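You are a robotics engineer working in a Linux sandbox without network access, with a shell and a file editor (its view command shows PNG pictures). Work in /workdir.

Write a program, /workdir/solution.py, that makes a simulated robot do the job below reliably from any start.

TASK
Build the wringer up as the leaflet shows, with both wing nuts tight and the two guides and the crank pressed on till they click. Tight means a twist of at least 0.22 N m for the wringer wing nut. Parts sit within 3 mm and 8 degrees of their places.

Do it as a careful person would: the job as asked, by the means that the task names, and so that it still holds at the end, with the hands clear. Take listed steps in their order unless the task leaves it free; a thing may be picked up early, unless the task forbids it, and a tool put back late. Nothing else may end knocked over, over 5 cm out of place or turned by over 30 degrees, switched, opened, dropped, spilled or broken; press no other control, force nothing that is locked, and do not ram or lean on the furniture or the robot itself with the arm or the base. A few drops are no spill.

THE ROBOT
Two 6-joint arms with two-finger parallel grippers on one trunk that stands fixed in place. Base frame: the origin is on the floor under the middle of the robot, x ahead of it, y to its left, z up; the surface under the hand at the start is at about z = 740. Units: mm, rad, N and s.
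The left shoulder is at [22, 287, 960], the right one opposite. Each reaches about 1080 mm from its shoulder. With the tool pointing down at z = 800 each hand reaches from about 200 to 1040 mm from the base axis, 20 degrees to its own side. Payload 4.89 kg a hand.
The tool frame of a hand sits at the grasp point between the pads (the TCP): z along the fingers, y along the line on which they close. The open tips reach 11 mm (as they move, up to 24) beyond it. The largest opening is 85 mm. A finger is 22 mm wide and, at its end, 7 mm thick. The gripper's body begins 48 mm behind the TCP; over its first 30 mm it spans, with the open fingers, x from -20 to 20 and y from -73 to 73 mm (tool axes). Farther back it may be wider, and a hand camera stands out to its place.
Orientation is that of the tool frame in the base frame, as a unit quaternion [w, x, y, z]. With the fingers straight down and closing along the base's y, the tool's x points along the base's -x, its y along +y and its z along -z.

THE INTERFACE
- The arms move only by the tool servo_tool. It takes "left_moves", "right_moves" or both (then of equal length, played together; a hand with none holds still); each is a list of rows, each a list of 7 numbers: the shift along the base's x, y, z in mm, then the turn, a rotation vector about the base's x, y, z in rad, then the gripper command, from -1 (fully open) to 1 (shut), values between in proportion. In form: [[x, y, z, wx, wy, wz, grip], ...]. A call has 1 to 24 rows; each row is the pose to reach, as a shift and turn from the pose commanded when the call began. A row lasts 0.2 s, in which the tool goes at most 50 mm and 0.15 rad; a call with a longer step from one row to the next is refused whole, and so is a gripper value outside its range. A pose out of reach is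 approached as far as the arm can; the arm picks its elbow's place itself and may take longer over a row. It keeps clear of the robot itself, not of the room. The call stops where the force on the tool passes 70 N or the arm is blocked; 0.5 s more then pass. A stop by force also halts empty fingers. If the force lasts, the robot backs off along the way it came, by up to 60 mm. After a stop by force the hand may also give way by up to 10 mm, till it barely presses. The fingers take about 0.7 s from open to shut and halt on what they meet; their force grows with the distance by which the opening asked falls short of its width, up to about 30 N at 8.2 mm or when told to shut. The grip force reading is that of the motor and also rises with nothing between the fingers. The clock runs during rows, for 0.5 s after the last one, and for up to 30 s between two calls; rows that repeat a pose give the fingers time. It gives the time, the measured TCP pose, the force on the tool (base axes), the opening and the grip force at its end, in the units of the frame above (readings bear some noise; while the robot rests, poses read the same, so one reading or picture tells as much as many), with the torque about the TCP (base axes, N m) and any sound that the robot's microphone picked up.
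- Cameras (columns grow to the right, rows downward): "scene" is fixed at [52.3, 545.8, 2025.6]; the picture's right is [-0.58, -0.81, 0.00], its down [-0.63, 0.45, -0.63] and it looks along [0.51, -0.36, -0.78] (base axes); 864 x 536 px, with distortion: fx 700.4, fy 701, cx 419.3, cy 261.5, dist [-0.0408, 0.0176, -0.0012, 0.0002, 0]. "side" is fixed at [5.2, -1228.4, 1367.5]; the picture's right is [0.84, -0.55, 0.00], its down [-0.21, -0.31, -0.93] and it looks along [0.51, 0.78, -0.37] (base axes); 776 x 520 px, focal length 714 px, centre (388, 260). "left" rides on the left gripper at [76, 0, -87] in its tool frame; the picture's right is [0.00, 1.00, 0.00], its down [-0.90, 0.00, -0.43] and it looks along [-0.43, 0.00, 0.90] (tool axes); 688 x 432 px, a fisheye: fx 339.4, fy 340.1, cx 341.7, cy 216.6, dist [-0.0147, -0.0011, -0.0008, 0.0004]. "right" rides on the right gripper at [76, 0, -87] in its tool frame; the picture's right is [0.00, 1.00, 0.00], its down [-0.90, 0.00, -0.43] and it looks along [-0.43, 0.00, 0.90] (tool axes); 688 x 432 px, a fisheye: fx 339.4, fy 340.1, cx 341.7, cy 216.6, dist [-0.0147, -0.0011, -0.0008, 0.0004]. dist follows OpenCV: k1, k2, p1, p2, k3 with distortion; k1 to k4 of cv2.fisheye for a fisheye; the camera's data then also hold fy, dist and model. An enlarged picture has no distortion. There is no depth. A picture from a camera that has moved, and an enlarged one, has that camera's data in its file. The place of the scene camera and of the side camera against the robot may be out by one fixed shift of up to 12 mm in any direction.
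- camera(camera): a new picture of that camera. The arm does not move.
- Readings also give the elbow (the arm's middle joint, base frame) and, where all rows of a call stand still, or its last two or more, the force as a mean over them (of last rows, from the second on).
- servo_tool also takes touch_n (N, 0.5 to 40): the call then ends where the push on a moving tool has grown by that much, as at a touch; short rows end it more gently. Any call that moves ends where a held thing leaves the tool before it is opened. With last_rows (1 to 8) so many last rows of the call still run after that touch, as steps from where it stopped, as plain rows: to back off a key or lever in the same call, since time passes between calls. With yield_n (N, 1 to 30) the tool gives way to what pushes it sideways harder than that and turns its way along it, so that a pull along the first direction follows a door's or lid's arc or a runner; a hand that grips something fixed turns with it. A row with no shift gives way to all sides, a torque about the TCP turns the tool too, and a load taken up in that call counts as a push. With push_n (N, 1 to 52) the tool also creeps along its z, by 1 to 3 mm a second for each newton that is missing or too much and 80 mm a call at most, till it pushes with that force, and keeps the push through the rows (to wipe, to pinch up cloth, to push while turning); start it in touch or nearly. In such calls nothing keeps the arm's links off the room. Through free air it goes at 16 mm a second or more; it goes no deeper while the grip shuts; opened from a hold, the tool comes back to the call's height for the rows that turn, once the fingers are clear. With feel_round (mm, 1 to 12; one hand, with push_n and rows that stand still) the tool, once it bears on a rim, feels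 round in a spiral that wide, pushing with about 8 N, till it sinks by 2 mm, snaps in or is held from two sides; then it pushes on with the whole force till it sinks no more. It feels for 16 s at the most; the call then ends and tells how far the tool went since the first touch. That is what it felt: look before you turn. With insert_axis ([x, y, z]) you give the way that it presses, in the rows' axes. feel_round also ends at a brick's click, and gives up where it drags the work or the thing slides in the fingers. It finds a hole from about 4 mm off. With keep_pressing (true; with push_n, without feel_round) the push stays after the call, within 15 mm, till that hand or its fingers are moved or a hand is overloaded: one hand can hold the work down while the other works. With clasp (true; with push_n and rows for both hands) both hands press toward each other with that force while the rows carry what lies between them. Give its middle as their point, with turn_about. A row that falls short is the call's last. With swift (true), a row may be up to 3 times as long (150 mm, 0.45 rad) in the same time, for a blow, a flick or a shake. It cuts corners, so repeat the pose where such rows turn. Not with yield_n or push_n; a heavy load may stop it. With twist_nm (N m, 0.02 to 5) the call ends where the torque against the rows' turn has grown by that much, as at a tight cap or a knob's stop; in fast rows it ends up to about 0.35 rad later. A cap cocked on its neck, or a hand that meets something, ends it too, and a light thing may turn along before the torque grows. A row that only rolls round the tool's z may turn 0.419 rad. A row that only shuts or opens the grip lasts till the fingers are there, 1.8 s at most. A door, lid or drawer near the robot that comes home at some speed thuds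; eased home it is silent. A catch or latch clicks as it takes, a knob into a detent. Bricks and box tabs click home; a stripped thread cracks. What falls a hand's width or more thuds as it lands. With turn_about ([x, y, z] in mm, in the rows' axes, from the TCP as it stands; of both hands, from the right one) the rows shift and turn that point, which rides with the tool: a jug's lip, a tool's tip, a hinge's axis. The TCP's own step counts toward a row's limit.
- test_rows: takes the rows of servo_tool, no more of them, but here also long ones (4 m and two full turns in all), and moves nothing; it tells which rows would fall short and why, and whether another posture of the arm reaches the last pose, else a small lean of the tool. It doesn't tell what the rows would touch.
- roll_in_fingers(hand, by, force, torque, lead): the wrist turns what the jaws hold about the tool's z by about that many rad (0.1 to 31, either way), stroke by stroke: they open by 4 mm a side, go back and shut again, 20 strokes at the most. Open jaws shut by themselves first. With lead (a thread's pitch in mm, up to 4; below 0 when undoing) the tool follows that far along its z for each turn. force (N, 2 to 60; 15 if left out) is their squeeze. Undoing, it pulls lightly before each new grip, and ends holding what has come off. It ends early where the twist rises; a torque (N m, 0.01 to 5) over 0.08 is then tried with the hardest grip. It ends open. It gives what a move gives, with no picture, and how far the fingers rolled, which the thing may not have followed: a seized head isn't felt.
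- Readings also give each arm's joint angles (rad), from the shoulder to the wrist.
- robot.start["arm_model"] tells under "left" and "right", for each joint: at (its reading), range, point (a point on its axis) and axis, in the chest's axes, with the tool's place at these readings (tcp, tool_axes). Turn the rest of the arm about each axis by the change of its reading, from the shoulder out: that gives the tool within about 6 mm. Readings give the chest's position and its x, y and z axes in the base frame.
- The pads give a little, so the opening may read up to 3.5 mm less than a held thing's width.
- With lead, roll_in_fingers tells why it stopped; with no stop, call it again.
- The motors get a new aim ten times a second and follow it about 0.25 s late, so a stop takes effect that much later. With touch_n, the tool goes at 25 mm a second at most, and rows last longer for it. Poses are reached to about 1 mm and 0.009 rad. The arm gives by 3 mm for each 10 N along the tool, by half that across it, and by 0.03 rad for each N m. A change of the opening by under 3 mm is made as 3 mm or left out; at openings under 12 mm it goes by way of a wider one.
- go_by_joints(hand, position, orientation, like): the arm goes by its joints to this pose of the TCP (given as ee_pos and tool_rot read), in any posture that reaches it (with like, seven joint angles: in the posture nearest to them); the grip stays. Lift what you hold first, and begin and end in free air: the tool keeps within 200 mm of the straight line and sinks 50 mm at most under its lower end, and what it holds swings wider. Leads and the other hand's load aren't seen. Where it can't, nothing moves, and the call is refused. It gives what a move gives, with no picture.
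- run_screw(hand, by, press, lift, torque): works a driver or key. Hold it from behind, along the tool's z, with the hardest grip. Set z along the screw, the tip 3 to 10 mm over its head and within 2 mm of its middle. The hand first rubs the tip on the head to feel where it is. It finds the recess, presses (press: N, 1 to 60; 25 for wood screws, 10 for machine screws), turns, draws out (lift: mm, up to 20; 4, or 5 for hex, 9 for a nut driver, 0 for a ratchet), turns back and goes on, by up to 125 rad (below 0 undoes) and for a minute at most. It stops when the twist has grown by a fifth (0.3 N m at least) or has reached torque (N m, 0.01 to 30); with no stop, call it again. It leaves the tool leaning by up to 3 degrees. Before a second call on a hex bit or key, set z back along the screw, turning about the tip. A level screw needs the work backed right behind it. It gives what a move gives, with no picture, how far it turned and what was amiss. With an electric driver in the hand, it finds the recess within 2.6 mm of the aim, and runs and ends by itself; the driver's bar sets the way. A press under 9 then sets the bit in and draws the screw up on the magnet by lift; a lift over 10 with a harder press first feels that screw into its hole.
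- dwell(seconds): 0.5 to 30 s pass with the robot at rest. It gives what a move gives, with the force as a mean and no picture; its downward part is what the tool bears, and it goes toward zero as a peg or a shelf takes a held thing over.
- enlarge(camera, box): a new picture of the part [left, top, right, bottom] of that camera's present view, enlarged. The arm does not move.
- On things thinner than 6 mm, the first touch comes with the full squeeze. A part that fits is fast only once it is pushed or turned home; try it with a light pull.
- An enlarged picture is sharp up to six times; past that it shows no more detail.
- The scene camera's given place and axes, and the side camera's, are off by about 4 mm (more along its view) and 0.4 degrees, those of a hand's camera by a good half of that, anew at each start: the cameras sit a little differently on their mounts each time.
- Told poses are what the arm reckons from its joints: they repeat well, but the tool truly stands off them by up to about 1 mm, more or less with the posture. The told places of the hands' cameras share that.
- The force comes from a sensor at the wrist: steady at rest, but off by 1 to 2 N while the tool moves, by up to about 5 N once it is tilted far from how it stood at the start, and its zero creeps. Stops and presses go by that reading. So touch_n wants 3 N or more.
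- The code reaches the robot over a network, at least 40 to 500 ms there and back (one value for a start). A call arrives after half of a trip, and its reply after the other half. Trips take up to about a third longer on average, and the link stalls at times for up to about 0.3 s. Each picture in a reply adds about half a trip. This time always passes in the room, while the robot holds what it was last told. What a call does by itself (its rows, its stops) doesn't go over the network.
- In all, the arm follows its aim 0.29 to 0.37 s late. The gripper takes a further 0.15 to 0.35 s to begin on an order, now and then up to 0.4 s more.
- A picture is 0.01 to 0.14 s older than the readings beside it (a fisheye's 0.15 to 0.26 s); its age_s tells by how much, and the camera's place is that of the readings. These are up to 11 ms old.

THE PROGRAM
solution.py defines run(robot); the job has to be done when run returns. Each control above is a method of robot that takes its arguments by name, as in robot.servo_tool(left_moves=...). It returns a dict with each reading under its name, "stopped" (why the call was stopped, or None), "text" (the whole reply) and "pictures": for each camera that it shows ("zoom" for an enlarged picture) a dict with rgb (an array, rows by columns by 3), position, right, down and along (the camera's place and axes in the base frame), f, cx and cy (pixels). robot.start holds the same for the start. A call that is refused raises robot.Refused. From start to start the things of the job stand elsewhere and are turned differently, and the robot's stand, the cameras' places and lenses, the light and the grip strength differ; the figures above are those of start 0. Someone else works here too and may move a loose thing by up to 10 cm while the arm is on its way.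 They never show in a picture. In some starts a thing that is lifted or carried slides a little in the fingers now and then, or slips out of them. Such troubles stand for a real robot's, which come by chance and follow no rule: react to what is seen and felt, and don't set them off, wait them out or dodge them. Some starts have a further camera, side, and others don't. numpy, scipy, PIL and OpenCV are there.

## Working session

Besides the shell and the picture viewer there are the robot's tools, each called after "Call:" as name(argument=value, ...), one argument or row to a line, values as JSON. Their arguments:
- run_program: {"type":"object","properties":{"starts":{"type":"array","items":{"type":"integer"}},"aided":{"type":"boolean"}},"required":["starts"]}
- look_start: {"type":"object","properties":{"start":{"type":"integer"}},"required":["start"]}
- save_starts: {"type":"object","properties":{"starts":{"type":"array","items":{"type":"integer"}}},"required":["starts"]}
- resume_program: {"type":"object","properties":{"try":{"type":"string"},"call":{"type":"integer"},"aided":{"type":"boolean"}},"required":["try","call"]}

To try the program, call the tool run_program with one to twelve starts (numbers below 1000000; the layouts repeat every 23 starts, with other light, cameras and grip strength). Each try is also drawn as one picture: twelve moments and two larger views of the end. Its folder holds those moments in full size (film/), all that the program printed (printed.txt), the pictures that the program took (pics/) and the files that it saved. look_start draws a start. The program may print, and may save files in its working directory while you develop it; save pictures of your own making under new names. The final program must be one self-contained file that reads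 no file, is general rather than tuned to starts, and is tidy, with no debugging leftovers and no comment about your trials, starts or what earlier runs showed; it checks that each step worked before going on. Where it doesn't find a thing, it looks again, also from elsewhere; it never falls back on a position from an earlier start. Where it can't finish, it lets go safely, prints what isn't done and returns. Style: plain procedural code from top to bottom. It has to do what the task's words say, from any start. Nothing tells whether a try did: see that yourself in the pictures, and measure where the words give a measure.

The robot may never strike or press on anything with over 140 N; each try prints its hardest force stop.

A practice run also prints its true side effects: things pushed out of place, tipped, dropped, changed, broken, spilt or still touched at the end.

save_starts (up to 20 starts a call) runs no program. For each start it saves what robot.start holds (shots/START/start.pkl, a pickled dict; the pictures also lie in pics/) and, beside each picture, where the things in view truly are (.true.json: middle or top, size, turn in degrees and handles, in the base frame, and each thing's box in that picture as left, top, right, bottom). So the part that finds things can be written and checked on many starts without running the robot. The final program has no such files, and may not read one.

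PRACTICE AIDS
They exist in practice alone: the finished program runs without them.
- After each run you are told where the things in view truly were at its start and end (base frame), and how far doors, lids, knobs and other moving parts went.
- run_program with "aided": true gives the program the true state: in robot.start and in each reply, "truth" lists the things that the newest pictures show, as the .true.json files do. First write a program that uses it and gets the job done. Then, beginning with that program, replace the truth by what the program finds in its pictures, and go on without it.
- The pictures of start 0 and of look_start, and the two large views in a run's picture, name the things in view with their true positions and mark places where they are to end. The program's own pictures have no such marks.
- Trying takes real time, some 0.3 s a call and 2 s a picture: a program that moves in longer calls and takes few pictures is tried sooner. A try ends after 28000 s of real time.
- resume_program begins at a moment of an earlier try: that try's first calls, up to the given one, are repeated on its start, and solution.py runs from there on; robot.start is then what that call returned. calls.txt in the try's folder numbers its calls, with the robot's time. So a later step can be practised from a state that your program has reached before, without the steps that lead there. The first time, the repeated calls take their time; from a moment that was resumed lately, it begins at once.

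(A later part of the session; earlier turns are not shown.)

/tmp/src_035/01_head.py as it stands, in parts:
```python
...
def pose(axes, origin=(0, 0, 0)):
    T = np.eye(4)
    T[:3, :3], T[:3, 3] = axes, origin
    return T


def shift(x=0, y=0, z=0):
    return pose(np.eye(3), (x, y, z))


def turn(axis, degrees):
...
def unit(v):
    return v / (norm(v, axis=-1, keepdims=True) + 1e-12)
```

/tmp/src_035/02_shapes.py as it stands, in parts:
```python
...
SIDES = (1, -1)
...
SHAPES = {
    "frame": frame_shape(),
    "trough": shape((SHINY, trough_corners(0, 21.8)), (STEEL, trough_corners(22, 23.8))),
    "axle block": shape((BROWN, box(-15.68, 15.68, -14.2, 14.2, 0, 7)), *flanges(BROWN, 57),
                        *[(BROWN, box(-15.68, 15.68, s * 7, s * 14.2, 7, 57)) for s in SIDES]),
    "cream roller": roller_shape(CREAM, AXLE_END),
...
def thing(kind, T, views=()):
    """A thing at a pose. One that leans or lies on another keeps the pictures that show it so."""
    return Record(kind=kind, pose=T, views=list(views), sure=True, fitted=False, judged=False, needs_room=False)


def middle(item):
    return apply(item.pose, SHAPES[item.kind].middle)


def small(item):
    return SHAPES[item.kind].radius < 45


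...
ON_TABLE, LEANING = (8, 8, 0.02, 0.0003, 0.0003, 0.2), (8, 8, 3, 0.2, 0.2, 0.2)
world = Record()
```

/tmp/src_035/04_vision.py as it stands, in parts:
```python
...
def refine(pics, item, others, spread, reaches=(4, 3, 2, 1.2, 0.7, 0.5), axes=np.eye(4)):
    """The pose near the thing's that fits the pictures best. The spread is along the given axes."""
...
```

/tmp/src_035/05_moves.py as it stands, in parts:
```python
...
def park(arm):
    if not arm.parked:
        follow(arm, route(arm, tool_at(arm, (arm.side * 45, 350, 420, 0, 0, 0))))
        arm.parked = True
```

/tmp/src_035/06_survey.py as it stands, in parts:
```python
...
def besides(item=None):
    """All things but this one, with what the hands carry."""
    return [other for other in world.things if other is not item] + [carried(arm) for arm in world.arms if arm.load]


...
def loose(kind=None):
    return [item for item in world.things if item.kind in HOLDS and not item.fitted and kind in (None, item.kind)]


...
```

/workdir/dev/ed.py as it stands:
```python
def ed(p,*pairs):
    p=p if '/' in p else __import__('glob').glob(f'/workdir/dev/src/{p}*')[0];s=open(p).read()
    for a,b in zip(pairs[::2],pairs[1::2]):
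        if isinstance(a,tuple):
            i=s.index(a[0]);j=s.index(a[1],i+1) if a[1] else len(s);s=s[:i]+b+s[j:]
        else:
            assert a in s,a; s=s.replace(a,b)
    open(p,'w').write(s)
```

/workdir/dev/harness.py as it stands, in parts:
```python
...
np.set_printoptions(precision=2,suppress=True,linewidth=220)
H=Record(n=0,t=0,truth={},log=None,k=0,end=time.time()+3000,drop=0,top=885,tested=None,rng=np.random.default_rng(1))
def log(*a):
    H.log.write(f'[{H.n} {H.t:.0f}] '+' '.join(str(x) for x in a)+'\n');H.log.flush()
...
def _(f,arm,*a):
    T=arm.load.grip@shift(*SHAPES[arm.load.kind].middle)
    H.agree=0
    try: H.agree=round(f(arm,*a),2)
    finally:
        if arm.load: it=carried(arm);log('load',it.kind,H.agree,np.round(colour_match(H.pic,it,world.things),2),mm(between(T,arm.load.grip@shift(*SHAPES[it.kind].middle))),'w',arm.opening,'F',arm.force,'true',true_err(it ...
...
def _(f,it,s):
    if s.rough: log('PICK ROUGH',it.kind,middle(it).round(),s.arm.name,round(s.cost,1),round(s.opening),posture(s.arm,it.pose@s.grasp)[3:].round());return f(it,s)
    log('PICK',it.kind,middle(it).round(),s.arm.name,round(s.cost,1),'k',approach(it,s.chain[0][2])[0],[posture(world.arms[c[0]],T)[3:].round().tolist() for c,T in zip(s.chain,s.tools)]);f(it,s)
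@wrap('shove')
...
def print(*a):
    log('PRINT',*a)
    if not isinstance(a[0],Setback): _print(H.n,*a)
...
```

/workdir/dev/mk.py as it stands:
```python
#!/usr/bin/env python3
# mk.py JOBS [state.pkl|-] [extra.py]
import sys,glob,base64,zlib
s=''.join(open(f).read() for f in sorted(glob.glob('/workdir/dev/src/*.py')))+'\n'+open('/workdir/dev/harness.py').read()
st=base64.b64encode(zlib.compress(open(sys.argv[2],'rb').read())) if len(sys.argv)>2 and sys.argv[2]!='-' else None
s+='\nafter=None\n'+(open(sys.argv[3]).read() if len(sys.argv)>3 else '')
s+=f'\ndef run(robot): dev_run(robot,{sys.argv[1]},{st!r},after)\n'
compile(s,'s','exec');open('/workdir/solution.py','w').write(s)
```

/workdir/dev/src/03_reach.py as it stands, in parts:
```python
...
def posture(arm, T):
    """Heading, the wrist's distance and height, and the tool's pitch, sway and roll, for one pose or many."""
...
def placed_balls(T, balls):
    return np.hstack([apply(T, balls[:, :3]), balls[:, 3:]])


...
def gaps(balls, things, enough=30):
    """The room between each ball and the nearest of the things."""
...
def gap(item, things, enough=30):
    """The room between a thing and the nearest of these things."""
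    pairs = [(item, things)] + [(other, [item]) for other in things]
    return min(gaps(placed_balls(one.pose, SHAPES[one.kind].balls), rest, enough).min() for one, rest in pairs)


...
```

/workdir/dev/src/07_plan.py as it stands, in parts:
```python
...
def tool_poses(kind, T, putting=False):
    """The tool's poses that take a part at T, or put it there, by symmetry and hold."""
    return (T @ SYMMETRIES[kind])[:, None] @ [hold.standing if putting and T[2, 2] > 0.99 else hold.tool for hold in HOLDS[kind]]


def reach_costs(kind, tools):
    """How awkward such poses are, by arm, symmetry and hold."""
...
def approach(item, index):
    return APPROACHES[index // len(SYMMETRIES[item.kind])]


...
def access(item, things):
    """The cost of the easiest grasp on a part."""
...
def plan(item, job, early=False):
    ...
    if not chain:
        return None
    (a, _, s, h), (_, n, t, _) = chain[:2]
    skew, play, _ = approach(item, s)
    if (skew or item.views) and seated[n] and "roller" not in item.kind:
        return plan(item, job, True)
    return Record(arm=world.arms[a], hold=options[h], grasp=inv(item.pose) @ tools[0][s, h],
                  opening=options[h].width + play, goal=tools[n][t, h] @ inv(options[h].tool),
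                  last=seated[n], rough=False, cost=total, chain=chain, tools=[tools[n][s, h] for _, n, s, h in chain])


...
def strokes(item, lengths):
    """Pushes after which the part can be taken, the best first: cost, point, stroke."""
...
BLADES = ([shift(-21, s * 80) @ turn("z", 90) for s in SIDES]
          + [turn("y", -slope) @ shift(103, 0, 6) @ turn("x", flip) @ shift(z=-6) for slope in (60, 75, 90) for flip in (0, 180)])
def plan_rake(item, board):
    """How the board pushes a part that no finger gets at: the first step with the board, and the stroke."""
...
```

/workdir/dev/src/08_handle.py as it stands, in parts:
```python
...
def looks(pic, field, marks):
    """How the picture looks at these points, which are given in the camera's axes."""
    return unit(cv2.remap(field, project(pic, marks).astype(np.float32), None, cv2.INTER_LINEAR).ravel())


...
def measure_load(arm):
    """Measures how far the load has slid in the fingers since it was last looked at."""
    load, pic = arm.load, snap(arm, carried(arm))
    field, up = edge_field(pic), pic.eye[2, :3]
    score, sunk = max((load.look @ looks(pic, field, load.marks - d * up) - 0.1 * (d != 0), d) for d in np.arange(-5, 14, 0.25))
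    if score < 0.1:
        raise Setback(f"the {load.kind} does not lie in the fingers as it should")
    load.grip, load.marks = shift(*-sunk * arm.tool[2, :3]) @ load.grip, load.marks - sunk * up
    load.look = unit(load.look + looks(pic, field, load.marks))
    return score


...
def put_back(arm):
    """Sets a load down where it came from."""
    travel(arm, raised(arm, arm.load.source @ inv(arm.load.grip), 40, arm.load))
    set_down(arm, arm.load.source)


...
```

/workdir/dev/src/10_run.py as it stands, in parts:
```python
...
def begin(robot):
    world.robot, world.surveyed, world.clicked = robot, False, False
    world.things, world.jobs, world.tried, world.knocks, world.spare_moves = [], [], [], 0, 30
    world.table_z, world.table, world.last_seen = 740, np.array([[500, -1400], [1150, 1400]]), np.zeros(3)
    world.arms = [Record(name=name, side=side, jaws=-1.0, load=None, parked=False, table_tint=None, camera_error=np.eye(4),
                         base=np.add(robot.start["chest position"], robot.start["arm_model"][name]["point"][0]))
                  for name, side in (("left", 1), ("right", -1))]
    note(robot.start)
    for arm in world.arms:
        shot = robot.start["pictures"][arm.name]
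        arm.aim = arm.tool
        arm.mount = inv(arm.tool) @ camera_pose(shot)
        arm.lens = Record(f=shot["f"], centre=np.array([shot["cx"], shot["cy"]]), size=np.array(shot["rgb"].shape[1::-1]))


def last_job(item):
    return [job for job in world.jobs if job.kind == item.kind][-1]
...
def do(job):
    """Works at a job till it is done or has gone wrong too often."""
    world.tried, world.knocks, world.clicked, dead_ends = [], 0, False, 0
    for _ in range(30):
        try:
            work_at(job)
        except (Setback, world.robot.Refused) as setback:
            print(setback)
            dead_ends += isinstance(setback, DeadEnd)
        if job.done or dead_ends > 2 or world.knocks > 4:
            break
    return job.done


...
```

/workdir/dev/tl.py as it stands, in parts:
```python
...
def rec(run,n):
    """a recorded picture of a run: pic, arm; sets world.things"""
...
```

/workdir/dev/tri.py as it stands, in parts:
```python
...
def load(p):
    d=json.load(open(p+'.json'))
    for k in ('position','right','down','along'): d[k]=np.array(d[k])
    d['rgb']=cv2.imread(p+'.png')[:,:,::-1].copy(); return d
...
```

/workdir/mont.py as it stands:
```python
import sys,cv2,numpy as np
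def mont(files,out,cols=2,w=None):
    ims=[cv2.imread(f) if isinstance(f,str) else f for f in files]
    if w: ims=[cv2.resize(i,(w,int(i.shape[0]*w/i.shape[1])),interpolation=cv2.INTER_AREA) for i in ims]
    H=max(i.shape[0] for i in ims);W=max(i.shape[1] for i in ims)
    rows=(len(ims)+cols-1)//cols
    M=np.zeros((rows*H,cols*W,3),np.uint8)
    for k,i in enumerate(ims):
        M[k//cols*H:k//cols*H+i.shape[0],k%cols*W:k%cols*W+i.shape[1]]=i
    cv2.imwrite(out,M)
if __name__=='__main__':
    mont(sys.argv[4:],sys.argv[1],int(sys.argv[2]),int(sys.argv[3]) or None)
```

```bash
cd /workdir/dev; sed -n '/^def adjust/,$p' src/04_vision.py; grep -h "measure [a-z]* roller" ../runs/03[345]_*/log.txt | awk '{print $4, $6}' | sort | awk '{a[$1]=a[$1]" "$2} END {for (k in a) print k, a[k]}' | cut -c1-1200
```

```text
def adjust(sightings, spread, reaches, start=None):
    """Fits unknowns of the given spread so that outlines fall on the pictures' edges.

    A sighting is (picture, kind, function from the unknowns to the pose in the camera's axes,
    things that may hide it). Gives the unknowns and the share of the outlines that agrees.
    """
    spread = np.array(spread, float)
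    x = np.zeros(len(spread)) if start is None else start.copy()
    agree = [0]
    for reach in reaches:
        normal_matrix, pull, agree = np.eye(len(x)), -x / spread, []
        for pic, kind, placed, others in sightings:
            T = placed(x)
            points, uv, normal, colours = outline(pic, kind, T, others)
            if len(points) < 5:
                continue
            scale = pic.f / apply(T, points)[:, 2]
            span = np.minimum(reach * scale + 2, 60)
            offset, weight = find_edges(pic, uv, normal, colours, span)
            agree += list((weight > 0.2) & (abs(offset) < 1 + 0.5 * scale))
            weight = weight / (1 + (offset / (0.5 * span)) ** 2) / (1.5 + 0.3 * scale)
            J = np.array([((project(pic, apply(placed(x + 1e-3 * step), points)) - uv) * normal).sum(1) * 1e3
                          for step in np.diag(spread)]) * weight
            normal_matrix += J @ J.T
            pull = pull + J @ (offset * weight)
        x += spread * np.linalg.solve(normal_matrix, pull)
    return x, sum(agree) / max(len(agree), 20)


def refine(pics, item, others, spread, reaches=(4, 3, 2, 1.2, 0.7, 0.5), axes=np.eye(4)):
    """The pose near the thing's that fits the pictures best. The spread is along the given axes."""
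    about = pose(axes[:3, :3], middle(item))
    rest = inv(about) @ item.pose
    sightings = [(pic, item.kind, lambda x, M=inv(pic.eye) @ about: M @ motion(x) @ rest,
                  others + hand_things(pic.tool, pic.opening)) for pic in pics]
    x, agree = adjust(sightings, spread, reaches)
    return about @ motion(x) @ rest, agree


def blind_mask(pic, others):
    return covered(pic, others + hand_things(pic.tool, pic.opening), 2)


def colour_match(pic, item, others):
    """The share of the thing that is in plain view, and the share of that which has its colours."""
    form, likes = SHAPES[item.kind], []
    for colour, points in zip(form.colours, form.inner):
        points = apply(item.pose, points)
        u, v = pixels(pic, points[in_view(pic, points, others + hand_things(pic.tool, pic.opening))]).astype(int).T
        likes += list(likeness(pic.tint[v, u], colour))
    return len(likes) / sum(map(len, form.inner)), sum(likes) / max(len(likes), 1)


def match_poses(pic, kind, guesses, reach, blind):
    """Slides each guess over the picture by up to reach mm. Gives (score, pose), the best first."""
    form = SHAPES[kind]
    centre = apply(guesses[0], form.middle)
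    cell = np.clip(form.radius / 24, 1, max(2.5, form.radius / 60))
    zoom = min(1, apply(inv(pic.eye), centre)[2] / pic.f / cell)
    slack = int(reach / cell) + 2
    drawn = [[(c, (p + 0.5) * zoom - 0.5) for c, p in polygons(pic, thing(kind, T))] for T in guesses]
    every = np.vstack([p for bodies in drawn for _, p in bodies]).clip(-pic.size * zoom, 2 * pic.size * zoom)
    low = np.floor(every.min(0)) - 5
    size = (every.max(0) + 6 - low).astype(int)
    crop = np.c_[np.eye(2), slack - low]

    def shrunk(image):
        small = cv2.resize(image.astype(np.float32), None, fx=zoom, fy=zoom, interpolation=cv2.INTER_AREA)
        return cv2.warpAffine(small, crop, tuple(size + 2 * slack), flags=cv2.INTER_NEAREST)

    free = shrunk(~blind)
    like = {colour: shrunk(likeness(pic.tint, colour) * ~blind) for colour in set(form.colours)}
    found = []
    for T, bodies in zip(guesses, drawn):
        labels = np.zeros(size[::-1], np.uint8)
        for colour, polygon in bodies:
            fill(labels, polygon - low, colour)
        inside = (labels > 0).astype(np.float32)
        score = -0.7 * cv2.matchTemplate(free, inside, cv2.TM_CCORR)
        for colour in like:
            body = (labels == colour).astype(np.float32)
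            rim = cv2.dilate(body, np.ones((7, 7))) * (1 - inside)
            score += cv2.matchTemplate(like[colour], 1.7 * body - 0.7 * rim, cv2.TM_CCORR)
        _, top, _, at = cv2.minMaxLoc(score)
        old = apply(T, form.middle)
        new = on_level(pic, pixels(pic, old) + (np.array(at) - slack) / zoom, old[2])[0]
        found.append((top / max(inside.sum(), 1), shift(*(new - old)) @ T))
    return sorted(found, key=lambda entry: -entry[0])


def propped(pic, item, others):
    """The thing's pose, moved along the line of sight till it just bears on the table or on other things."""
    back = unit(pic.eye[:3, 3] - middle(item))
    for distance in range(-12, 60):
        T = shift(*back * distance) @ item.pose
        balls = placed_balls(T, SHAPES[item.kind].balls)
        if balls[:, 2].min() > world.table_z - 0.5 and gaps(balls, others, 1).min() > -1.5:
            return T
    return item.pose


def rated(pic, kind, T, others, leaning=False):
    """Fits a guess to the picture. Gives a score from 0 to 1, and the thing."""
    form = SHAPES[kind]
    wide = max(3, form.radius / 12)
    reaches = (wide, wide, wide / 2, 1.5, 1, 0.6)
    for _ in range(2 if leaning else 0):
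        T, _ = refine([pic], thing(kind, propped(pic, thing(kind, T), others)), others, LEANING, reaches)
        T = propped(pic, thing(kind, T), others)
    T, agree = refine([pic], thing(kind, T), others, ON_TABLE, reaches)
    share, match = colour_match(pic, thing(kind, T), others)
    overlap = np.mean(gaps(placed_balls(T, form.balls), others, 1) < -1)
    return (agree + match) / 2 * min(1, share / 0.7) - min(0.25, 2 * overlap), thing(kind, T, [pic] * leaning)


def best_of(*entries):
    return max(entries, key=lambda entry: entry[0], default=(0, None))


def recognise(pic, kinds, uv, reach, others):
    """The thing of one of these kinds that lies near the pixel, with its score."""
    blind = blind_mask(pic, [other for other in others if other.kind not in ("rack", "frame")])
    results = []
    for kind in kinds:
        form, found = SHAPES[kind], []
        for rest, yaws, doubt in RESTS[kind]:
            height = world.table_z + apply(rest, form.middle)[2]
            x, y, _ = on_level(pic, uv, height)[0]
            guesses = [shift(x, y, world.table_z) @ turn("z", yaw) @ rest for yaw in yaws]
            found += [(score - doubt, doubt, T) for score, T in match_poses(pic, kind, guesses, reach, blind)[:3]]
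        found.sort(key=lambda entry: -entry[0])
        for score, doubt, T in found[:8]:
            if score > max(0.15, found[0][0] - 0.2):
                T = match_poses(pic, kind, [T], reach / 2, blind)[0][1]
                score, item = rated(pic, kind, T, others)
                results.append((score - doubt, item))
    results.sort(key=lambda entry: -entry[0])
    if world.surveyed and best_of(*results)[0] < 0.75:
        for _, item in results[:5]:
            score, item = rated(pic, item.kind, item.pose, others, True)
            results.append((score - (0.15 if gap(item, others) < 5 else 0.3), item))
    return best_of(*results)


def long_end_right(pic, roller):
    """Whether the picture shows the cream roller's long axle at the end where its pose has it."""
    votes = 0
    for side in SIDES:
        line = apply(roller.pose, [(0, 0, side * z) for z in range(AXLE_END - 21, AXLE_END - 4)])
        aside = unit(np.cross(roller.pose[:3, 2], line[0] - pic.eye[:3, 3]))
        strip = line[:, None] + np.linspace(-8, 8, 17)[:, None] * aside
        if in_view(pic, strip.reshape(-1, 3), hand_things(pic.tool, pic.opening) + [world.frame]).all():
            bands = np.median(cv2.remap(pic.tint, pixels(pic, strip).astype(np.float32), None, cv2.INTER_LINEAR), axis=0)
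            votes += side * (norm(np.diff(bands, axis=0), axis=1).sum() - 0.8)
    return votes >= 0


def over_table(points):
    return ((points[..., :2] > world.table[0] + 6) & (points[..., :2] < world.table[1] - 6)).all(-1)


def patches(pic, colour, known, least):
    """Areas and middle pixels of the patches of a colour on the table that no known thing explains."""
    rows, columns = np.indices(known[::4, ::4].shape) * 4
    inside = over_table(on_level(pic, np.c_[columns.ravel(), rows.ravel()], world.table_z)).reshape(rows.shape)
    table = cv2.resize(inside.astype(np.uint8), tuple(pic.size), interpolation=cv2.INTER_NEAREST)
    mask = table & (likeness(pic.tint, colour) > 0.5) & ~known
    mask = cv2.morphologyEx(cv2.morphologyEx(mask, cv2.MORPH_OPEN, np.ones((3, 3))), cv2.MORPH_CLOSE, np.ones((5, 5)))
    found = []
    for left, top, width, height, area in cv2.connectedComponentsWithStats(mask)[2][1:]:
        uv = np.array([left + width / 2, top + height / 2])
        scale = pic.f / apply(inv(pic.eye), on_level(pic, uv, world.table_z))[0, 2]
        if area / scale ** 2 > least:
            found.append((area / scale ** 2, uv))
    return sorted(found, key=lambda entry: -entry[0])




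red  0.4 0.53 0.53 0.54 0.55 0.56 0.58 0.59 0.6 0.6 0.61 0.63 0.65 0.68 0.68 0.68 0.71 0.73 0.74 0.74 0.76 0.78 0.78 0.79 0.8 0.8 0.81 0.81 0.82 0.82 0.83 0.86 0.86 0.87 0.87 0.87 0.87 0.88 0.88 0.88 0.88 0.88 0.88 0.88 0.88 0.88 0.89 0.89 0.89 0.89 0.89 0.89 0.9 0.9 0.9 0.9 0.9 0.9 0.91 0.91 0.91 0.91 0.91 0.91 0.91 0.91 0.91 0.91 0.92 0.92 0.92 0.93 0.93 0.94 0.94 0.94 0.95 0.95 0.96 0.96 0.99 0.99 1.0 1.0 1.0
cream  0.0 0.14 0.17 0.32 0.37 0.46 0.54 0.55 0.55 0.56 0.69 0.69 0.73 0.77 0.77 0.79 0.8 0.81 0.81 0.81 0.83 0.83 0.83 0.84 0.84 0.84 0.84 0.84 0.84 0.84 0.85 0.85 0.85 0.85 0.85 0.85 0.85 0.85 0.86 0.86 0.86 0.86 0.86 0.86 0.86 0.86 0.86 0.86 0.86 0.86 0.86 0.86 0.86 0.87 0.87 0.87 0.87 0.87 0.87 0.87 0.87 0.87 0.88 0.88 0.88 0.88 0.88 0.88 0.88 0.88 0.88 0.88 0.88 0.88 0.88 0.88 0.88 0.88 0.88 0.88 0.88 0.89 0.89 0.89 0.89 0.89 0.89 0.89 0.89 0.89 0.89 0.9 0.9 0.9 0.9 0.9 0.9 0.9 0.9 0.9 0.9 0.9 0.9 0.9 0.91 0.91 0.91 0.91 0.91 0.91 0.91 0.91 0.91 0.91 0.92 0.92 0.92 0.92 0.92 0.92 0.92 0.92 0.92 0.92 0.93 0.93 0.93 0.93 0.93 0.93 0.94 0.94 0.95 0.95 0.96 0.96 0.97 0.97
```

```bash
cd /workdir/dev; cat > t25.py <<'E'
from tl import *
import subprocess
# all measures of long parts with low agreement
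for d in sorted(glob.glob('/workdir/runs/03[345]_*')):
    run=(int(d.split('/')[-1][:3]),int(d.split('start')[1]))
    for l in open(d+'/log.txt'):
        m=re.match(r'\[(\d+) \d+\] measure (red roller|cream roller|yoke|feed board) (\S+) .* true \[(.*)\]',l)
        if not m or not .3<float(m[3])<.72: continue
        pic,arm=rec(run,int(m[1]));world.surveyed=True
        its=loose(m[2])
        if not its: continue
        it=its[0];oth=[t for t in world.things if t is not it]
        T,a=refine([pic],it,oth,ON_TABLE,(6,4,3,2,1.2,.7,.5))
        T2,a2=refine([pic],thing(it.kind,T),oth,LEANING,(10,10,6,4,3,2,1.2,.7,.5))
        f=thing(it.kind,T2)
        print(run,m[1],m[2][:3],len(it.views),round(a,2),round(a2,2),middle(thing(it.kind,T)).round(),middle(f).round(1),'gap',round(gap(f,oth),1),'err',np.array(m[4].split(),float))
E
python3 t25.py | sed 's/  */ /g'
```

```text
(33, 100) 103 fee 0 0.64 0.64 [904. 781. 746.] [904.5 781.6 746.1] gap 30.0 err [0.4 0.2 0. ]
(33, 100) 124 fee 0 0.67 0.67 [905. 781. 746.] [904.6 781.2 746.5] gap 30.0 err [ 0.5 1.2 -0. ]
(33, 101) 180 cre 0 0.83 0.82 [658. 266. 766.] [658.1 266. 766.7] gap 0.3 err [ 0.1 0.3 -0. ]
(33, 102) 486 fee 0 0.65 0.67 [922. 493. 746.] [921.6 492.8 746.5] gap 21.1 err [-0.4 -1.2 0. ]
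(33, 105) 282 yok 0 0.35 0.35 [828. 242. 746.] [828. 242.4 746.3] gap 30.0 err [-2.8 83.1 0. ]
(33, 106) 158 cre 0 0.82 0.82 [658. 266. 766.] [658.2 266.3 766.4] gap 0.4 err [0.2 0.4 0. ]
(33, 106) 436 fee 0 0.67 0.67 [952. 259. 746.] [952.2 258.7 745.9] gap 30.0 err [ 0.2 -0.3 0. ]
(33, 109) 323 yok 0 0.69 0.68 [878. 221. 746.] [878.4 220.5 746.3] gap 30.0 err [ 0.4 -0.8 0. ]
(34, 115) 427 red 0 0.6 0.87 [791. 188. 760.] [792.4 187.2 766.1] gap 0.6 err [-0.8 -0.3 -6. ]
(34, 115) 430 red 0 0.65 0.91 [792. 186. 760.] [792.2 187.2 765.4] gap -0.1 err [ 0. -1.6 -6. ]
(34, 115) 432 red 0 0.59 0.87 [791. 188. 760.] [792.4 187.4 765.7] gap 0.1 err [-0.8 -0.2 -6. ]
(34, 115) 458 red 0 0.71 0.81 [830. 362. 766.] [836.5 365.5 763.2] gap -2.5 err [-5.6 -3.1 3. ]
(34, 115) 480 red 0 0.68 0.9 [906. 150. 760.] [907.4 151.7 765.2] gap -1.3 err [-0.7 -1.9 -6. ]
(34, 115) 483 red 0 0.68 0.9 [906. 150. 760.] [907.5 151.6 765.4] gap -1.1 err [-0.7 -1.8 -6. ]
(34, 115) 529 red 0 0.54 0.94 [920. 136. 760.] [916.3 136.1 770.2] gap -2.7 err [ 1.3 0.2 -6. ]
(34, 115) 643 red 0 0.63 0.9 [962. 226. 766.] [962.8 225.5 766.2] gap -1.6 err [ 0.1 -0.2 0. ]
(34, 115) 979 yok 0 0.61 0.62 [856. 187. 746.] [856.3 187.7 746.5] gap 8.6 err [ 0.3 -0.5 0. ]
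(34, 123) 123 fee 0 0.65 0.68 [904. 781. 746.] [904.2 781. 746.1] gap 30.0 err [ 0.2 -0.2 0. ]
(34, 123) 144 fee 0 0.67 0.68 [905. 781. 746.] [904.7 781.4 746.6] gap 30.0 err [ 0.6 0.2 -0. ]
(35, 118) 249 cre 0 0.85 0.85 [659. 165. 766.] [658.8 165.3 766.4] gap -0.8 err [ 0.8 -0.9 0. ]
(35, 119) 365 red 0 0.59 0.94 [739. 351. 766.] [739.4 352.2 768.7] gap -2.3 err [-0.8 -1.6 -3. ]
(35, 119) 367 red 0 0.53 0.96 [739. 351. 766.] [731.3 339.4 769.9] gap -10.0 err [-0.6 -1.7 -3. ]
(35, 119) 382 red 0 0.6 0.96 [738. 353. 766.] [738.8 353.1 768.7] gap -2.0 err [-1.9 -0.4 -3. ]
(35, 119) 384 red 0 0.56 0.97 [731. 343. 766.] [730.3 339.1 770.8] gap -11.0 err [-13.9 -18.8 -3. ]
(35, 119) 388 red 0 0.61 1.0 [730. 338. 766.] [739. 353.3 768.8] gap -2.1 err [-10.3 -15. -3. ]
(35, 119) 390 red 0 0.55 0.89 [729. 338. 766.] [731.4 340. 771.2] gap -9.7 err [-11.2 -15. -3. ]
(35, 119) 520 red 0 0.6 1.0 [733. 340. 766.] [743.5 356.3 769.1] gap -2.4 err [-2.3 -2.5 -3. ]
(35, 119) 523 red 0 0.68 0.97 [743. 356. 766.] [743.6 356.5 768.9] gap -2.3 err [-1.1 -0.1 -3. ]
(35, 119) 525 red 0 0.56 0.9 [742. 355. 766.] [743.4 355.9 769.6] gap -2.4 err [-2.2 -1.5 -3. ]
(35, 124) 142 cre 0 0.81 0.82 [658. 267. 766.] [658.2 266.8 766.2] gap -3.4 err [ 0.2 0.9 -0. ]
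(35, 127) 205 cre 0 0.41 0.53 [677. 173. 766.] [673.2 172.7 771.9] gap -10.3 err [-0.4 1.6 -1.5]
(35, 127) 387 cre 0 0.55 0.57 [587. 234. 766.] [584. 240.7 769.8] gap 30.0 err [591.2 -54.8 714. ]
(35, 127) 519 cre 0 0.55 0.56 [587. 229. 766.] [585. 237. 768.6] gap 30.0 err [332.3 -66.6 746. ]
(35, 127) 674 cre 0 0.56 0.57 [587. 237. 766.] [584.1 244.3 769.5] gap 30.0 err [331.3 -60.2 746. ]
(35, 127) 680 cre 0 0.46 0.48 [586. 329. 766.] [584.7 320.9 767.4] gap 30.0 err [332.6 41.2 746. ]
```

```bash
cd /workdir/dev; python3 - <<'E'
from ed import ed
ed('06','''    trust = 0.08 *''','''    if agree < 0.75 and not small(item):
        leaning, better = refine(views, found, others, LEANING, (10, 10, 6, 4, 3, 2, 1.2, 0.7, 0.5))
        if better > agree + 0.15:
            T, agree, found = leaning, better, thing(kind, leaning, views)
    trust = 0.08 *''')
E
cat > p13.py <<'E'
from tl import *
import time
vars(world).update(pickle.load(open('/workdir/runs/035_start125/state99.pkl','rb')));world.tried=[]
it=thing('pressure block',shift(1087,2,740)@turn('z',8));world.things.append(it);print(world.table,[(t.kind,middle(t).round()) for t in world.things if middle(t)[0]>900])
t=time.time();print('access',access(it,besides(it)));S=strokes(it,(60,120,180,260));print([(round(c,1),s.round()) for c,p,s in S],time.time()-t)
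board=loose('feed board')[0];others=[o for o in besides(it) if o is not board]
for (_, point, stroke), (k,blade) in product(S, enumerate(BLADES)):
    start = shift(*point[:2], world.table_z + 3) @ turn("z", np.degrees(np.arctan2(stroke[1], stroke[0]))) @ blade
    while gaps(placed_balls(it.pose, SHAPES[it.kind].balls), [thing(board.kind, start)]).min() < 6: start = shift(*-unit(stroke)) @ start
    poses = [shift(*stroke * share) @ start for share in np.linspace(0, 1, 13)]
    r=sum(reach_costs(board.kind, tool_poses(board.kind, T)) for T in poses[::6]).min()
    if r<np.inf: print(stroke.round(),k,round(r,1),gaps(np.vstack([placed_balls(T, SHAPES[board.kind].balls) for T in poses]), others).min().round())
E
python3 p13.py
```

```text
[[ 580. -640.]
 [1280.  735.]] [('leaflet', array([1063.,  346.,  871.])), ('feed board', array([923., 494., 746.])), ('wing nut', array([1008., -176.,  748.])), ('pressure block', array([1087.,    2.,  761.]))]
access inf
[(np.float64(3.3), array([  -0., -184.,    0.])), (np.float64(3.5), array([ -62., -107.,    0.])), (np.float64(3.6), array([  -0., -124.,    0.])), (np.float64(3.7), array([-107.,   62.,    0.])), (np.float64(4.2), array([  -0., -264.,    0.])), (np.float64(4.9), array([-159.,  -92.,    0.])), (np.float64(7.7), array([-107.,  -62.,    0.])), (np.float64(8.3), array([-124.,    0.,    0.]))] 3.1900904178619385
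[  -0. -184.    0.] 1 3.4 -3.0
[ -62. -107.    0.] 1 1.3 -3.0
[  -0. -124.    0.] 1 3.4 -3.0
[-107.   62.    0.] 3 11.8 30.0
[  -0. -264.    0.] 1 3.4 -3.0
[-159.  -92.    0.] 3 11.7 11.0
[-107.  -62.    0.] 3 11.7 30.0
```

```bash
cd /workdir/dev; python3 - <<'E'
from ed import ed
ed('07','''# Poses in which the feed board pushes along x at the origin: with its side, or with its lowered end.
''','''# Poses in which the feed board pushes along x at the origin: with its side, its lowered end or its lowered corner.
''','''for slope in (60, 75, 90) for flip in (0, 180)])''','''for slope in (60, 75, 90) for flip in (0, 180)]
          + [shift(-21, s * -12) @ turn("x", s * slope) @ shift(y=s * 103) @ turn("z", 90) for slope in (12, 24) for s in SIDES])''')
E
cat >> p13.py <<'E'
t=time.time();s,st=plan_rake(it,board);print(s and (s.cost,s.last,st,s.goal[2,:3]),time.time()-t)
E
python3 p13.py | tail -32
```

```text
[[ 580. -640.]
 [1280.  735.]] [('leaflet', array([1063.,  346.,  871.])), ('feed board', array([923., 494., 746.])), ('wing nut', array([1008., -176.,  748.])), ('pressure block', array([1087.,    2.,  761.]))]
access inf
[(np.float64(3.3), array([  -0., -184.,    0.])), (np.float64(3.5), array([ -62., -107.,    0.])), (np.float64(3.6), array([  -0., -124.,    0.])), (np.float64(3.7), array([-107.,   62.,    0.])), (np.float64(4.2), array([  -0., -264.,    0.])), (np.float64(4.9), array([-159.,  -92.,    0.])), (np.float64(7.7), array([-107.,  -62.,    0.])), (np.float64(8.3), array([-124.,    0.,    0.]))] 3.189274311065674
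[  -0. -184.    0.] 1 3.4 -3.0
[  -0. -184.    0.] 9 3.9 8.0
[ -62. -107.    0.] 1 1.3 -3.0
[ -62. -107.    0.] 9 2.0 4.0
[ -62. -107.    0.] 11 4.1 11.0
[  -0. -124.    0.] 1 3.4 -3.0
[  -0. -124.    0.] 9 4.0 8.0
[-107.   62.    0.] 3 11.8 30.0
[  -0. -264.    0.] 1 3.4 -3.0
[  -0. -264.    0.] 9 3.9 7.0
[-159.  -92.    0.] 3 11.7 11.0
[-107.  -62.    0.] 3 11.7 30.0
None 5.482106924057007
```

```bash
cd /workdir/dev; grep -n -A4 "^# Poses in which the feed" src/07_plan.py; grep -n "better > agree" src/06_survey.py; grep -n "way_off" src/*.py; sed -n '1,/^def adjust/p' src/04_vision.py
```

```text
386:# Poses in which the feed board pushes along x at the origin: with its side, its lowered end or its lowered corner.
387-BLADES = ([shift(-21, s * 80) @ turn("z", 90) for s in SIDES]
388-          + [turn("y", -slope) @ shift(103, 0, 6) @ turn("x", flip) @ shift(z=-6) for slope in (60, 75, 90) for flip in (0, 180)]
389-          + [shift(-21, s * -12) @ turn("x", s * slope) @ shift(y=s * 103) @ turn("z", 90) for slope in (12, 24) for s in SIDES])
390-
113:        if better > agree + 0.15:
src/03_reach.py:129:def way_off(arm, T, level, load=None):
src/07_plan.py:116:    way = way_off(arm, tool, OVER_ALL, load)
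src/08_handle.py:52:            and room_along(arm, way_off(arm, tool, 105), opening, others, arm.load) > 0.5)
src/08_handle.py:59:    travel(arm, way_off(arm, planned @ step.grasp, 105)[-1], step.opening)
src/08_handle.py:72:        follow(arm, way_off(arm, goal, 105)[::-1] if short else [goal], touch_n=5)
src/08_handle.py:93:    if stopped := follow(arm, way_off(arm, arm.tool, 20, arm.load)[1:], 0.4)["stopped"]:
# ---------------------------------------------------------------- pictures

def camera_pose(shot):
    u, _, vt = np.linalg.svd(np.c_[shot["right"], shot["down"], shot["along"]])
    return pose(u @ vt, shot["position"])


def picture(arm, shot):
    """An enlarged picture with its pose, and its colours told against those of the table."""
    told = pose(camera_pose(shot)[:3, :3], arm.tool[:3, 3]) @ shift(*-inv(arm.mount)[:3, 3])
    rgb = cv2.GaussianBlur(shot["rgb"][..., :3].astype(np.float32), (0, 0), 1.0)
    r, g, b = np.moveaxis(np.log(rgb + 12), 2, 0)
    tint = np.dstack([(r + g + b) / 3, r - g - 0.45 * (g - b), g - b])
    some = tint[::4, ::4][rgb[::4, ::4].max(2) < 250]
    if arm.table_tint is None:
        yellowish = some[(some[:, 0] > 4.3) & (abs(some[:, 1]) < 0.1) & (some[:, 2] > 0.08)]
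        table = np.median(yellowish if len(yellowish) else some, axis=0)
        if len(yellowish) > 0.15 * len(some):
            arm.table_tint = table
    else:
        table = arm.table_tint
    for _ in range(2):
        alike = some[(abs(some - table) < (0.6, 0.045, 0.06)).all(1)]
        if len(alike) > 0.1 * len(some):
            table = np.median(alike, axis=0)
    return Record(told=told, eye=told @ arm.camera_error, f=shot["f"],
                  centre=np.array([shot["cx"], shot["cy"]]) - 0.4, size=np.array(rgb.shape[1::-1]),
                  tint=tint - table, lab=cv2.cvtColor(rgb / 255, cv2.COLOR_RGB2Lab),
                  tool=arm.tool, opening=arm.opening)


def likeness(tint, colour):
    """How well each pixel fits the colour, from 0 to 1."""
    def over(value, limit, width):
        return np.clip((value - limit) / width + 0.5, 0, 1)

    light, red, yellow = np.moveaxis(tint, -1, 0)
    if colour == GREEN:
        return over(-red, 0.17, 0.2) * over(-yellow, -0.3, 0.1)
    if colour == WOOD:
        return over(yellow + 0.7 * red, 0.09, 0.07) * over(-yellow, -0.38, 0.1) * over(-abs(red - 0.05), -0.09, 0.05)
    if colour == BROWN:
        return over(red - 0.2 * yellow, 0.105, 0.07) * over(-red, -0.45, 0.1) * over(-light, 0.2, 0.2)
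    if colour == SHINY:
        return np.full_like(light, 0.7)
    if colour == BRASS:
        return over(yellow + 0.2 * np.maximum(light, 0), 0.28, 0.2)
    if colour == RED:
        return over(red, 0.4, 0.25)
    plain = over(-abs(red), -0.095, 0.06)
    if colour == BLACK:
        grey = over(-yellow, 0.06, 0.06) * over(-light, 0.25, 0.25)
        return plain * np.maximum(grey, over(-light, 1.0, 0.3) * over(-yellow, -0.08, 0.06))
    if colour == STEEL:
        return plain * over(-yellow, 0.08, 0.08) * over(light, -1.1, 0.3)
    if colour == CREAM:
        pale = plain * over(-yellow, -0.08, 0.06) * over(light, -1.1, 0.3)
        return pale * (0.45 + 0.55 * over(0.25 * light - yellow, 0.07, 0.06))
    return plain * over(-abs(yellow), -0.09, 0.04) * over(light, -0.9, 0.2)


def project(pic, points):
    """Pixels of points that are given in the camera's axes."""
    return points[..., :2] / np.maximum(points[..., 2:], 5) * pic.f + pic.centre


def pixels(pic, points):
    return project(pic, apply(inv(pic.eye), points))


def on_level(pic, uv, z):
    """Where the rays of these pixels meet the level z."""
    uv = np.atleast_2d(uv)
    rays = np.c_[(uv - pic.centre) / pic.f, np.ones(len(uv))] @ pic.eye[:3, :3].T
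    return pic.eye[:3, 3] + rays * (z - pic.eye[2, 3]) / np.minimum(rays[:, 2:], -1e-3)


def hand_things(tool, opening):
    return [thing("palm", tool)] + [thing(kind, tool @ T) for T in finger_poses(opening) for kind in ("pad", "finger")]


def polygons(pic, item):
    """The bodies of a thing as the picture shows them: (colour, polygon), the farthest first."""
    form, T = SHAPES[item.kind], inv(pic.eye) @ item.pose
    bodies = sorted(zip(form.colours, (apply(T, hull) for hull in form.hulls)), key=lambda b: -norm(b[1].mean(0)))
    return [(colour, cv2.convexHull(project(pic, points).astype(np.float32))[:, 0])
            for colour, points in bodies if points[:, 2].max() > 5]


def fill(image, polygon, value):
    cv2.fillConvexPoly(image, np.round(polygon * 16).astype(np.int32), int(value), cv2.LINE_8, 4)


def covered(pic, items, grow=0):
    """The mask of the pixels that these things cover."""
    mask = np.zeros(pic.size[::-1], np.uint8)
    for item in items:
        for _, polygon in polygons(pic, item):
            fill(mask, polygon, 1)
    return cv2.dilate(mask, np.ones((2 * grow + 1,) * 2)) > 0


def hidden(points, eye, form):
    """Which of the points the shape hides from the eye, all in the shape's axes."""
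    rays = unit(eye - points)
    out = np.zeros(len(points), bool)
    near = np.flatnonzero(norm(np.cross(form.middle - points, rays), axis=1) < form.radius)
    for planes in form.planes if len(near) else ():
        slope = rays[near] @ planes[:, :3].T + 1e-9
        t = -(points[near] @ planes[:, :3].T + planes[:, 3] + 0.05) / slope
        leave = np.minimum(np.where(slope > 0, t, 1e9).min(1), norm(eye - points[near], axis=1))
        out[near] |= leave > np.where(slope < 0, t, 0).max(1).clip(0)
    return out


def in_view(pic, points, things):
    """Which of the points lie in the picture with none of the things before them."""
    seen = apply(inv(pic.eye), points)
    uv = project(pic, seen)
    free = (uv > 4).all(1) & (uv < pic.size - 5).all(1) & (seen[:, 2] > 20)
    for item in things:
        M = inv(item.pose)
        free[free] = ~hidden(apply(M, points[free]), apply(M, pic.eye[:3, 3]), SHAPES[item.kind])
    return free


def outline(pic, kind, T, others):
    """The visible outline of a shape at T in the camera's axes: points, pixels, outward normals, colours."""
    form = SHAPES[kind]
    sight = inv(T)[:3, 3] - form.points
    i = np.flatnonzero(((sight * form.face1).sum(1) * (sight * form.face2).sum(1) < 0) & (form.colour != SHINY))
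    i = i[in_view(pic, apply(pic.eye @ T, form.points[i]), [thing(kind, pic.eye @ T)] + others)]
    points = form.points[i]
    uv = project(pic, apply(T, points))
    normal = unit(project(pic, apply(T, points + 0.1 * form.along[i])) - uv)[:, ::-1] * (1, -1)
    outward = project(pic, apply(T, points + 0.1 * (form.face1[i] + form.face2[i]))) - uv
    return points, uv, normal * np.sign((normal * outward).sum(1))[:, None], form.colour[i]


def find_edges(pic, uv, normal, colours, reach):
    """How far along each normal the body's colour ends, and how clear that edge is."""
    gap = int(np.clip(reach.mean(), 5, 8))
    steps = np.arange(-np.ceil(reach.max()) - gap / 2, np.ceil(reach.max()) + gap / 2 + 0.1, 0.5)
    tint = lab = 0
    for aside in (-1.5, 0, 1.5):
        at = (uv + aside * normal[:, ::-1] * (1, -1))[:, None] + steps[:, None] * normal[:, None]
        at = at.astype(np.float32)
        tint = tint + cv2.remap(pic.tint, at, None, cv2.INTER_LINEAR, borderMode=cv2.BORDER_REPLICATE) / 3
        lab = lab + cv2.remap(pic.lab, at, None, cv2.INTER_LINEAR, borderMode=cv2.BORDER_REPLICATE) / 3
    like = np.zeros(tint.shape[:2])
    for colour in set(colours):
        like[colours == colour] = likeness(tint[colours == colour], colour)
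    slope = norm((lab[:, gap + 2:2 - gap] - lab[:, gap - 2:-gap - 2]) * (0.5, 1, 1), axis=2)
    inner, outer = like[:, :-2 * gap], like[:, 2 * gap:]
    merit = np.sqrt(slope) * np.maximum(inner - outer, 0.5 * np.minimum(inner, 0.5) * (colours == CREAM)[:, None])
    steps = steps[gap:-gap]
    peak = (slope >= np.roll(slope, 1, 1)) & (slope > np.roll(slope, -1, 1))
    peak[:, [0, -1]] = False
    best = (merit * peak * np.exp(-(steps / reach[:, None]) ** 2)).argmax(1).clip(1, len(steps) - 2)
    row = np.arange(len(uv))
    a, b, c = (slope[row, best + k] for k in (-1, 0, 1))
    offset = steps[best] + 0.25 * ((a - c) / (a + c - 2 * b - 1e-6)).clip(-1, 1)
    return offset, ((merit * peak)[row, best] / 0.7 - 0.2).clip(0, 1)


def adjust(sightings, spread, reaches, start=None):
```

```bash
cd /workdir/dev; python3 - <<'E'
from ed import ed
ed('07','''with its side, its lowered end or its lowered corner.''','''with its side, or with its lowered end.''','''for flip in (0, 180)]
          + [shift(-21, s * -12) @ turn("x", s * slope) @ shift(y=s * 103) @ turn("z", 90) for slope in (12, 24) for s in SIDES])''','''for flip in (0, 180)])''',
'''cost=total, chain=chain, tools=[tools[n][s, h] for _, n, s, h in chain])''','cost=total)')
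ed('08','''    load.look = unit(load.look + looks(pic, field, load.marks))
    return score
''','''    load.look = unit(load.look + looks(pic, field, load.marks))
''')
ed('10','''    for arm in world.arms:
        try:
            if arm.load:
                put_back(arm)
        except Setback as setback:
            print(setback)
        park(arm)
''','''    for arm in world.arms * 3:
        try:
            if arm.load:
                put_back(arm)
            park(arm)
        except (Setback, world.robot.Refused) as setback:
            print(setback)
''','''        except (Setback, world.robot.Refused) as setback:
            print(setback)
            dead_ends''','''        except (Setback, world.robot.Refused, cv2.error, ValueError) as setback:
            print(setback)
            dead_ends''')
s=open('harness.py').read()
s=s.replace("""round(s.cost,1),'k',approach(it,s.chain[0][2])[0],[posture(world.arms[c[0]],T)[3:].round().tolist() for c,T in zip(s.chain,s.tools)])""","""round(s.cost,1),'last'*bool(s.last),[posture(s.arm,T)[3:].round().tolist() for T in (it.pose@s.grasp,s.goal@s.hold.tool)])""")
s=s.replace("try: H.agree=round(f(arm,*a),2)","try: L=arm.load.look;f(arm,*a);H.agree=round(2*float(L@arm.load.look)**2-1,2)")
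s=s.replace("time.time()+3000","time.time()+4500")
open('harness.py','w').write(s)
E
python3 dry.py 11 0.1 2 2>&1 | grep -v "^     from\|^pick" | tail -3; ./mk.py 'range(16)' && echo built
```

```text
the feed board did not stay in its place
the feed board was felt to go in and is seen nowhere else
524 calls 8.198041677474976
built
```

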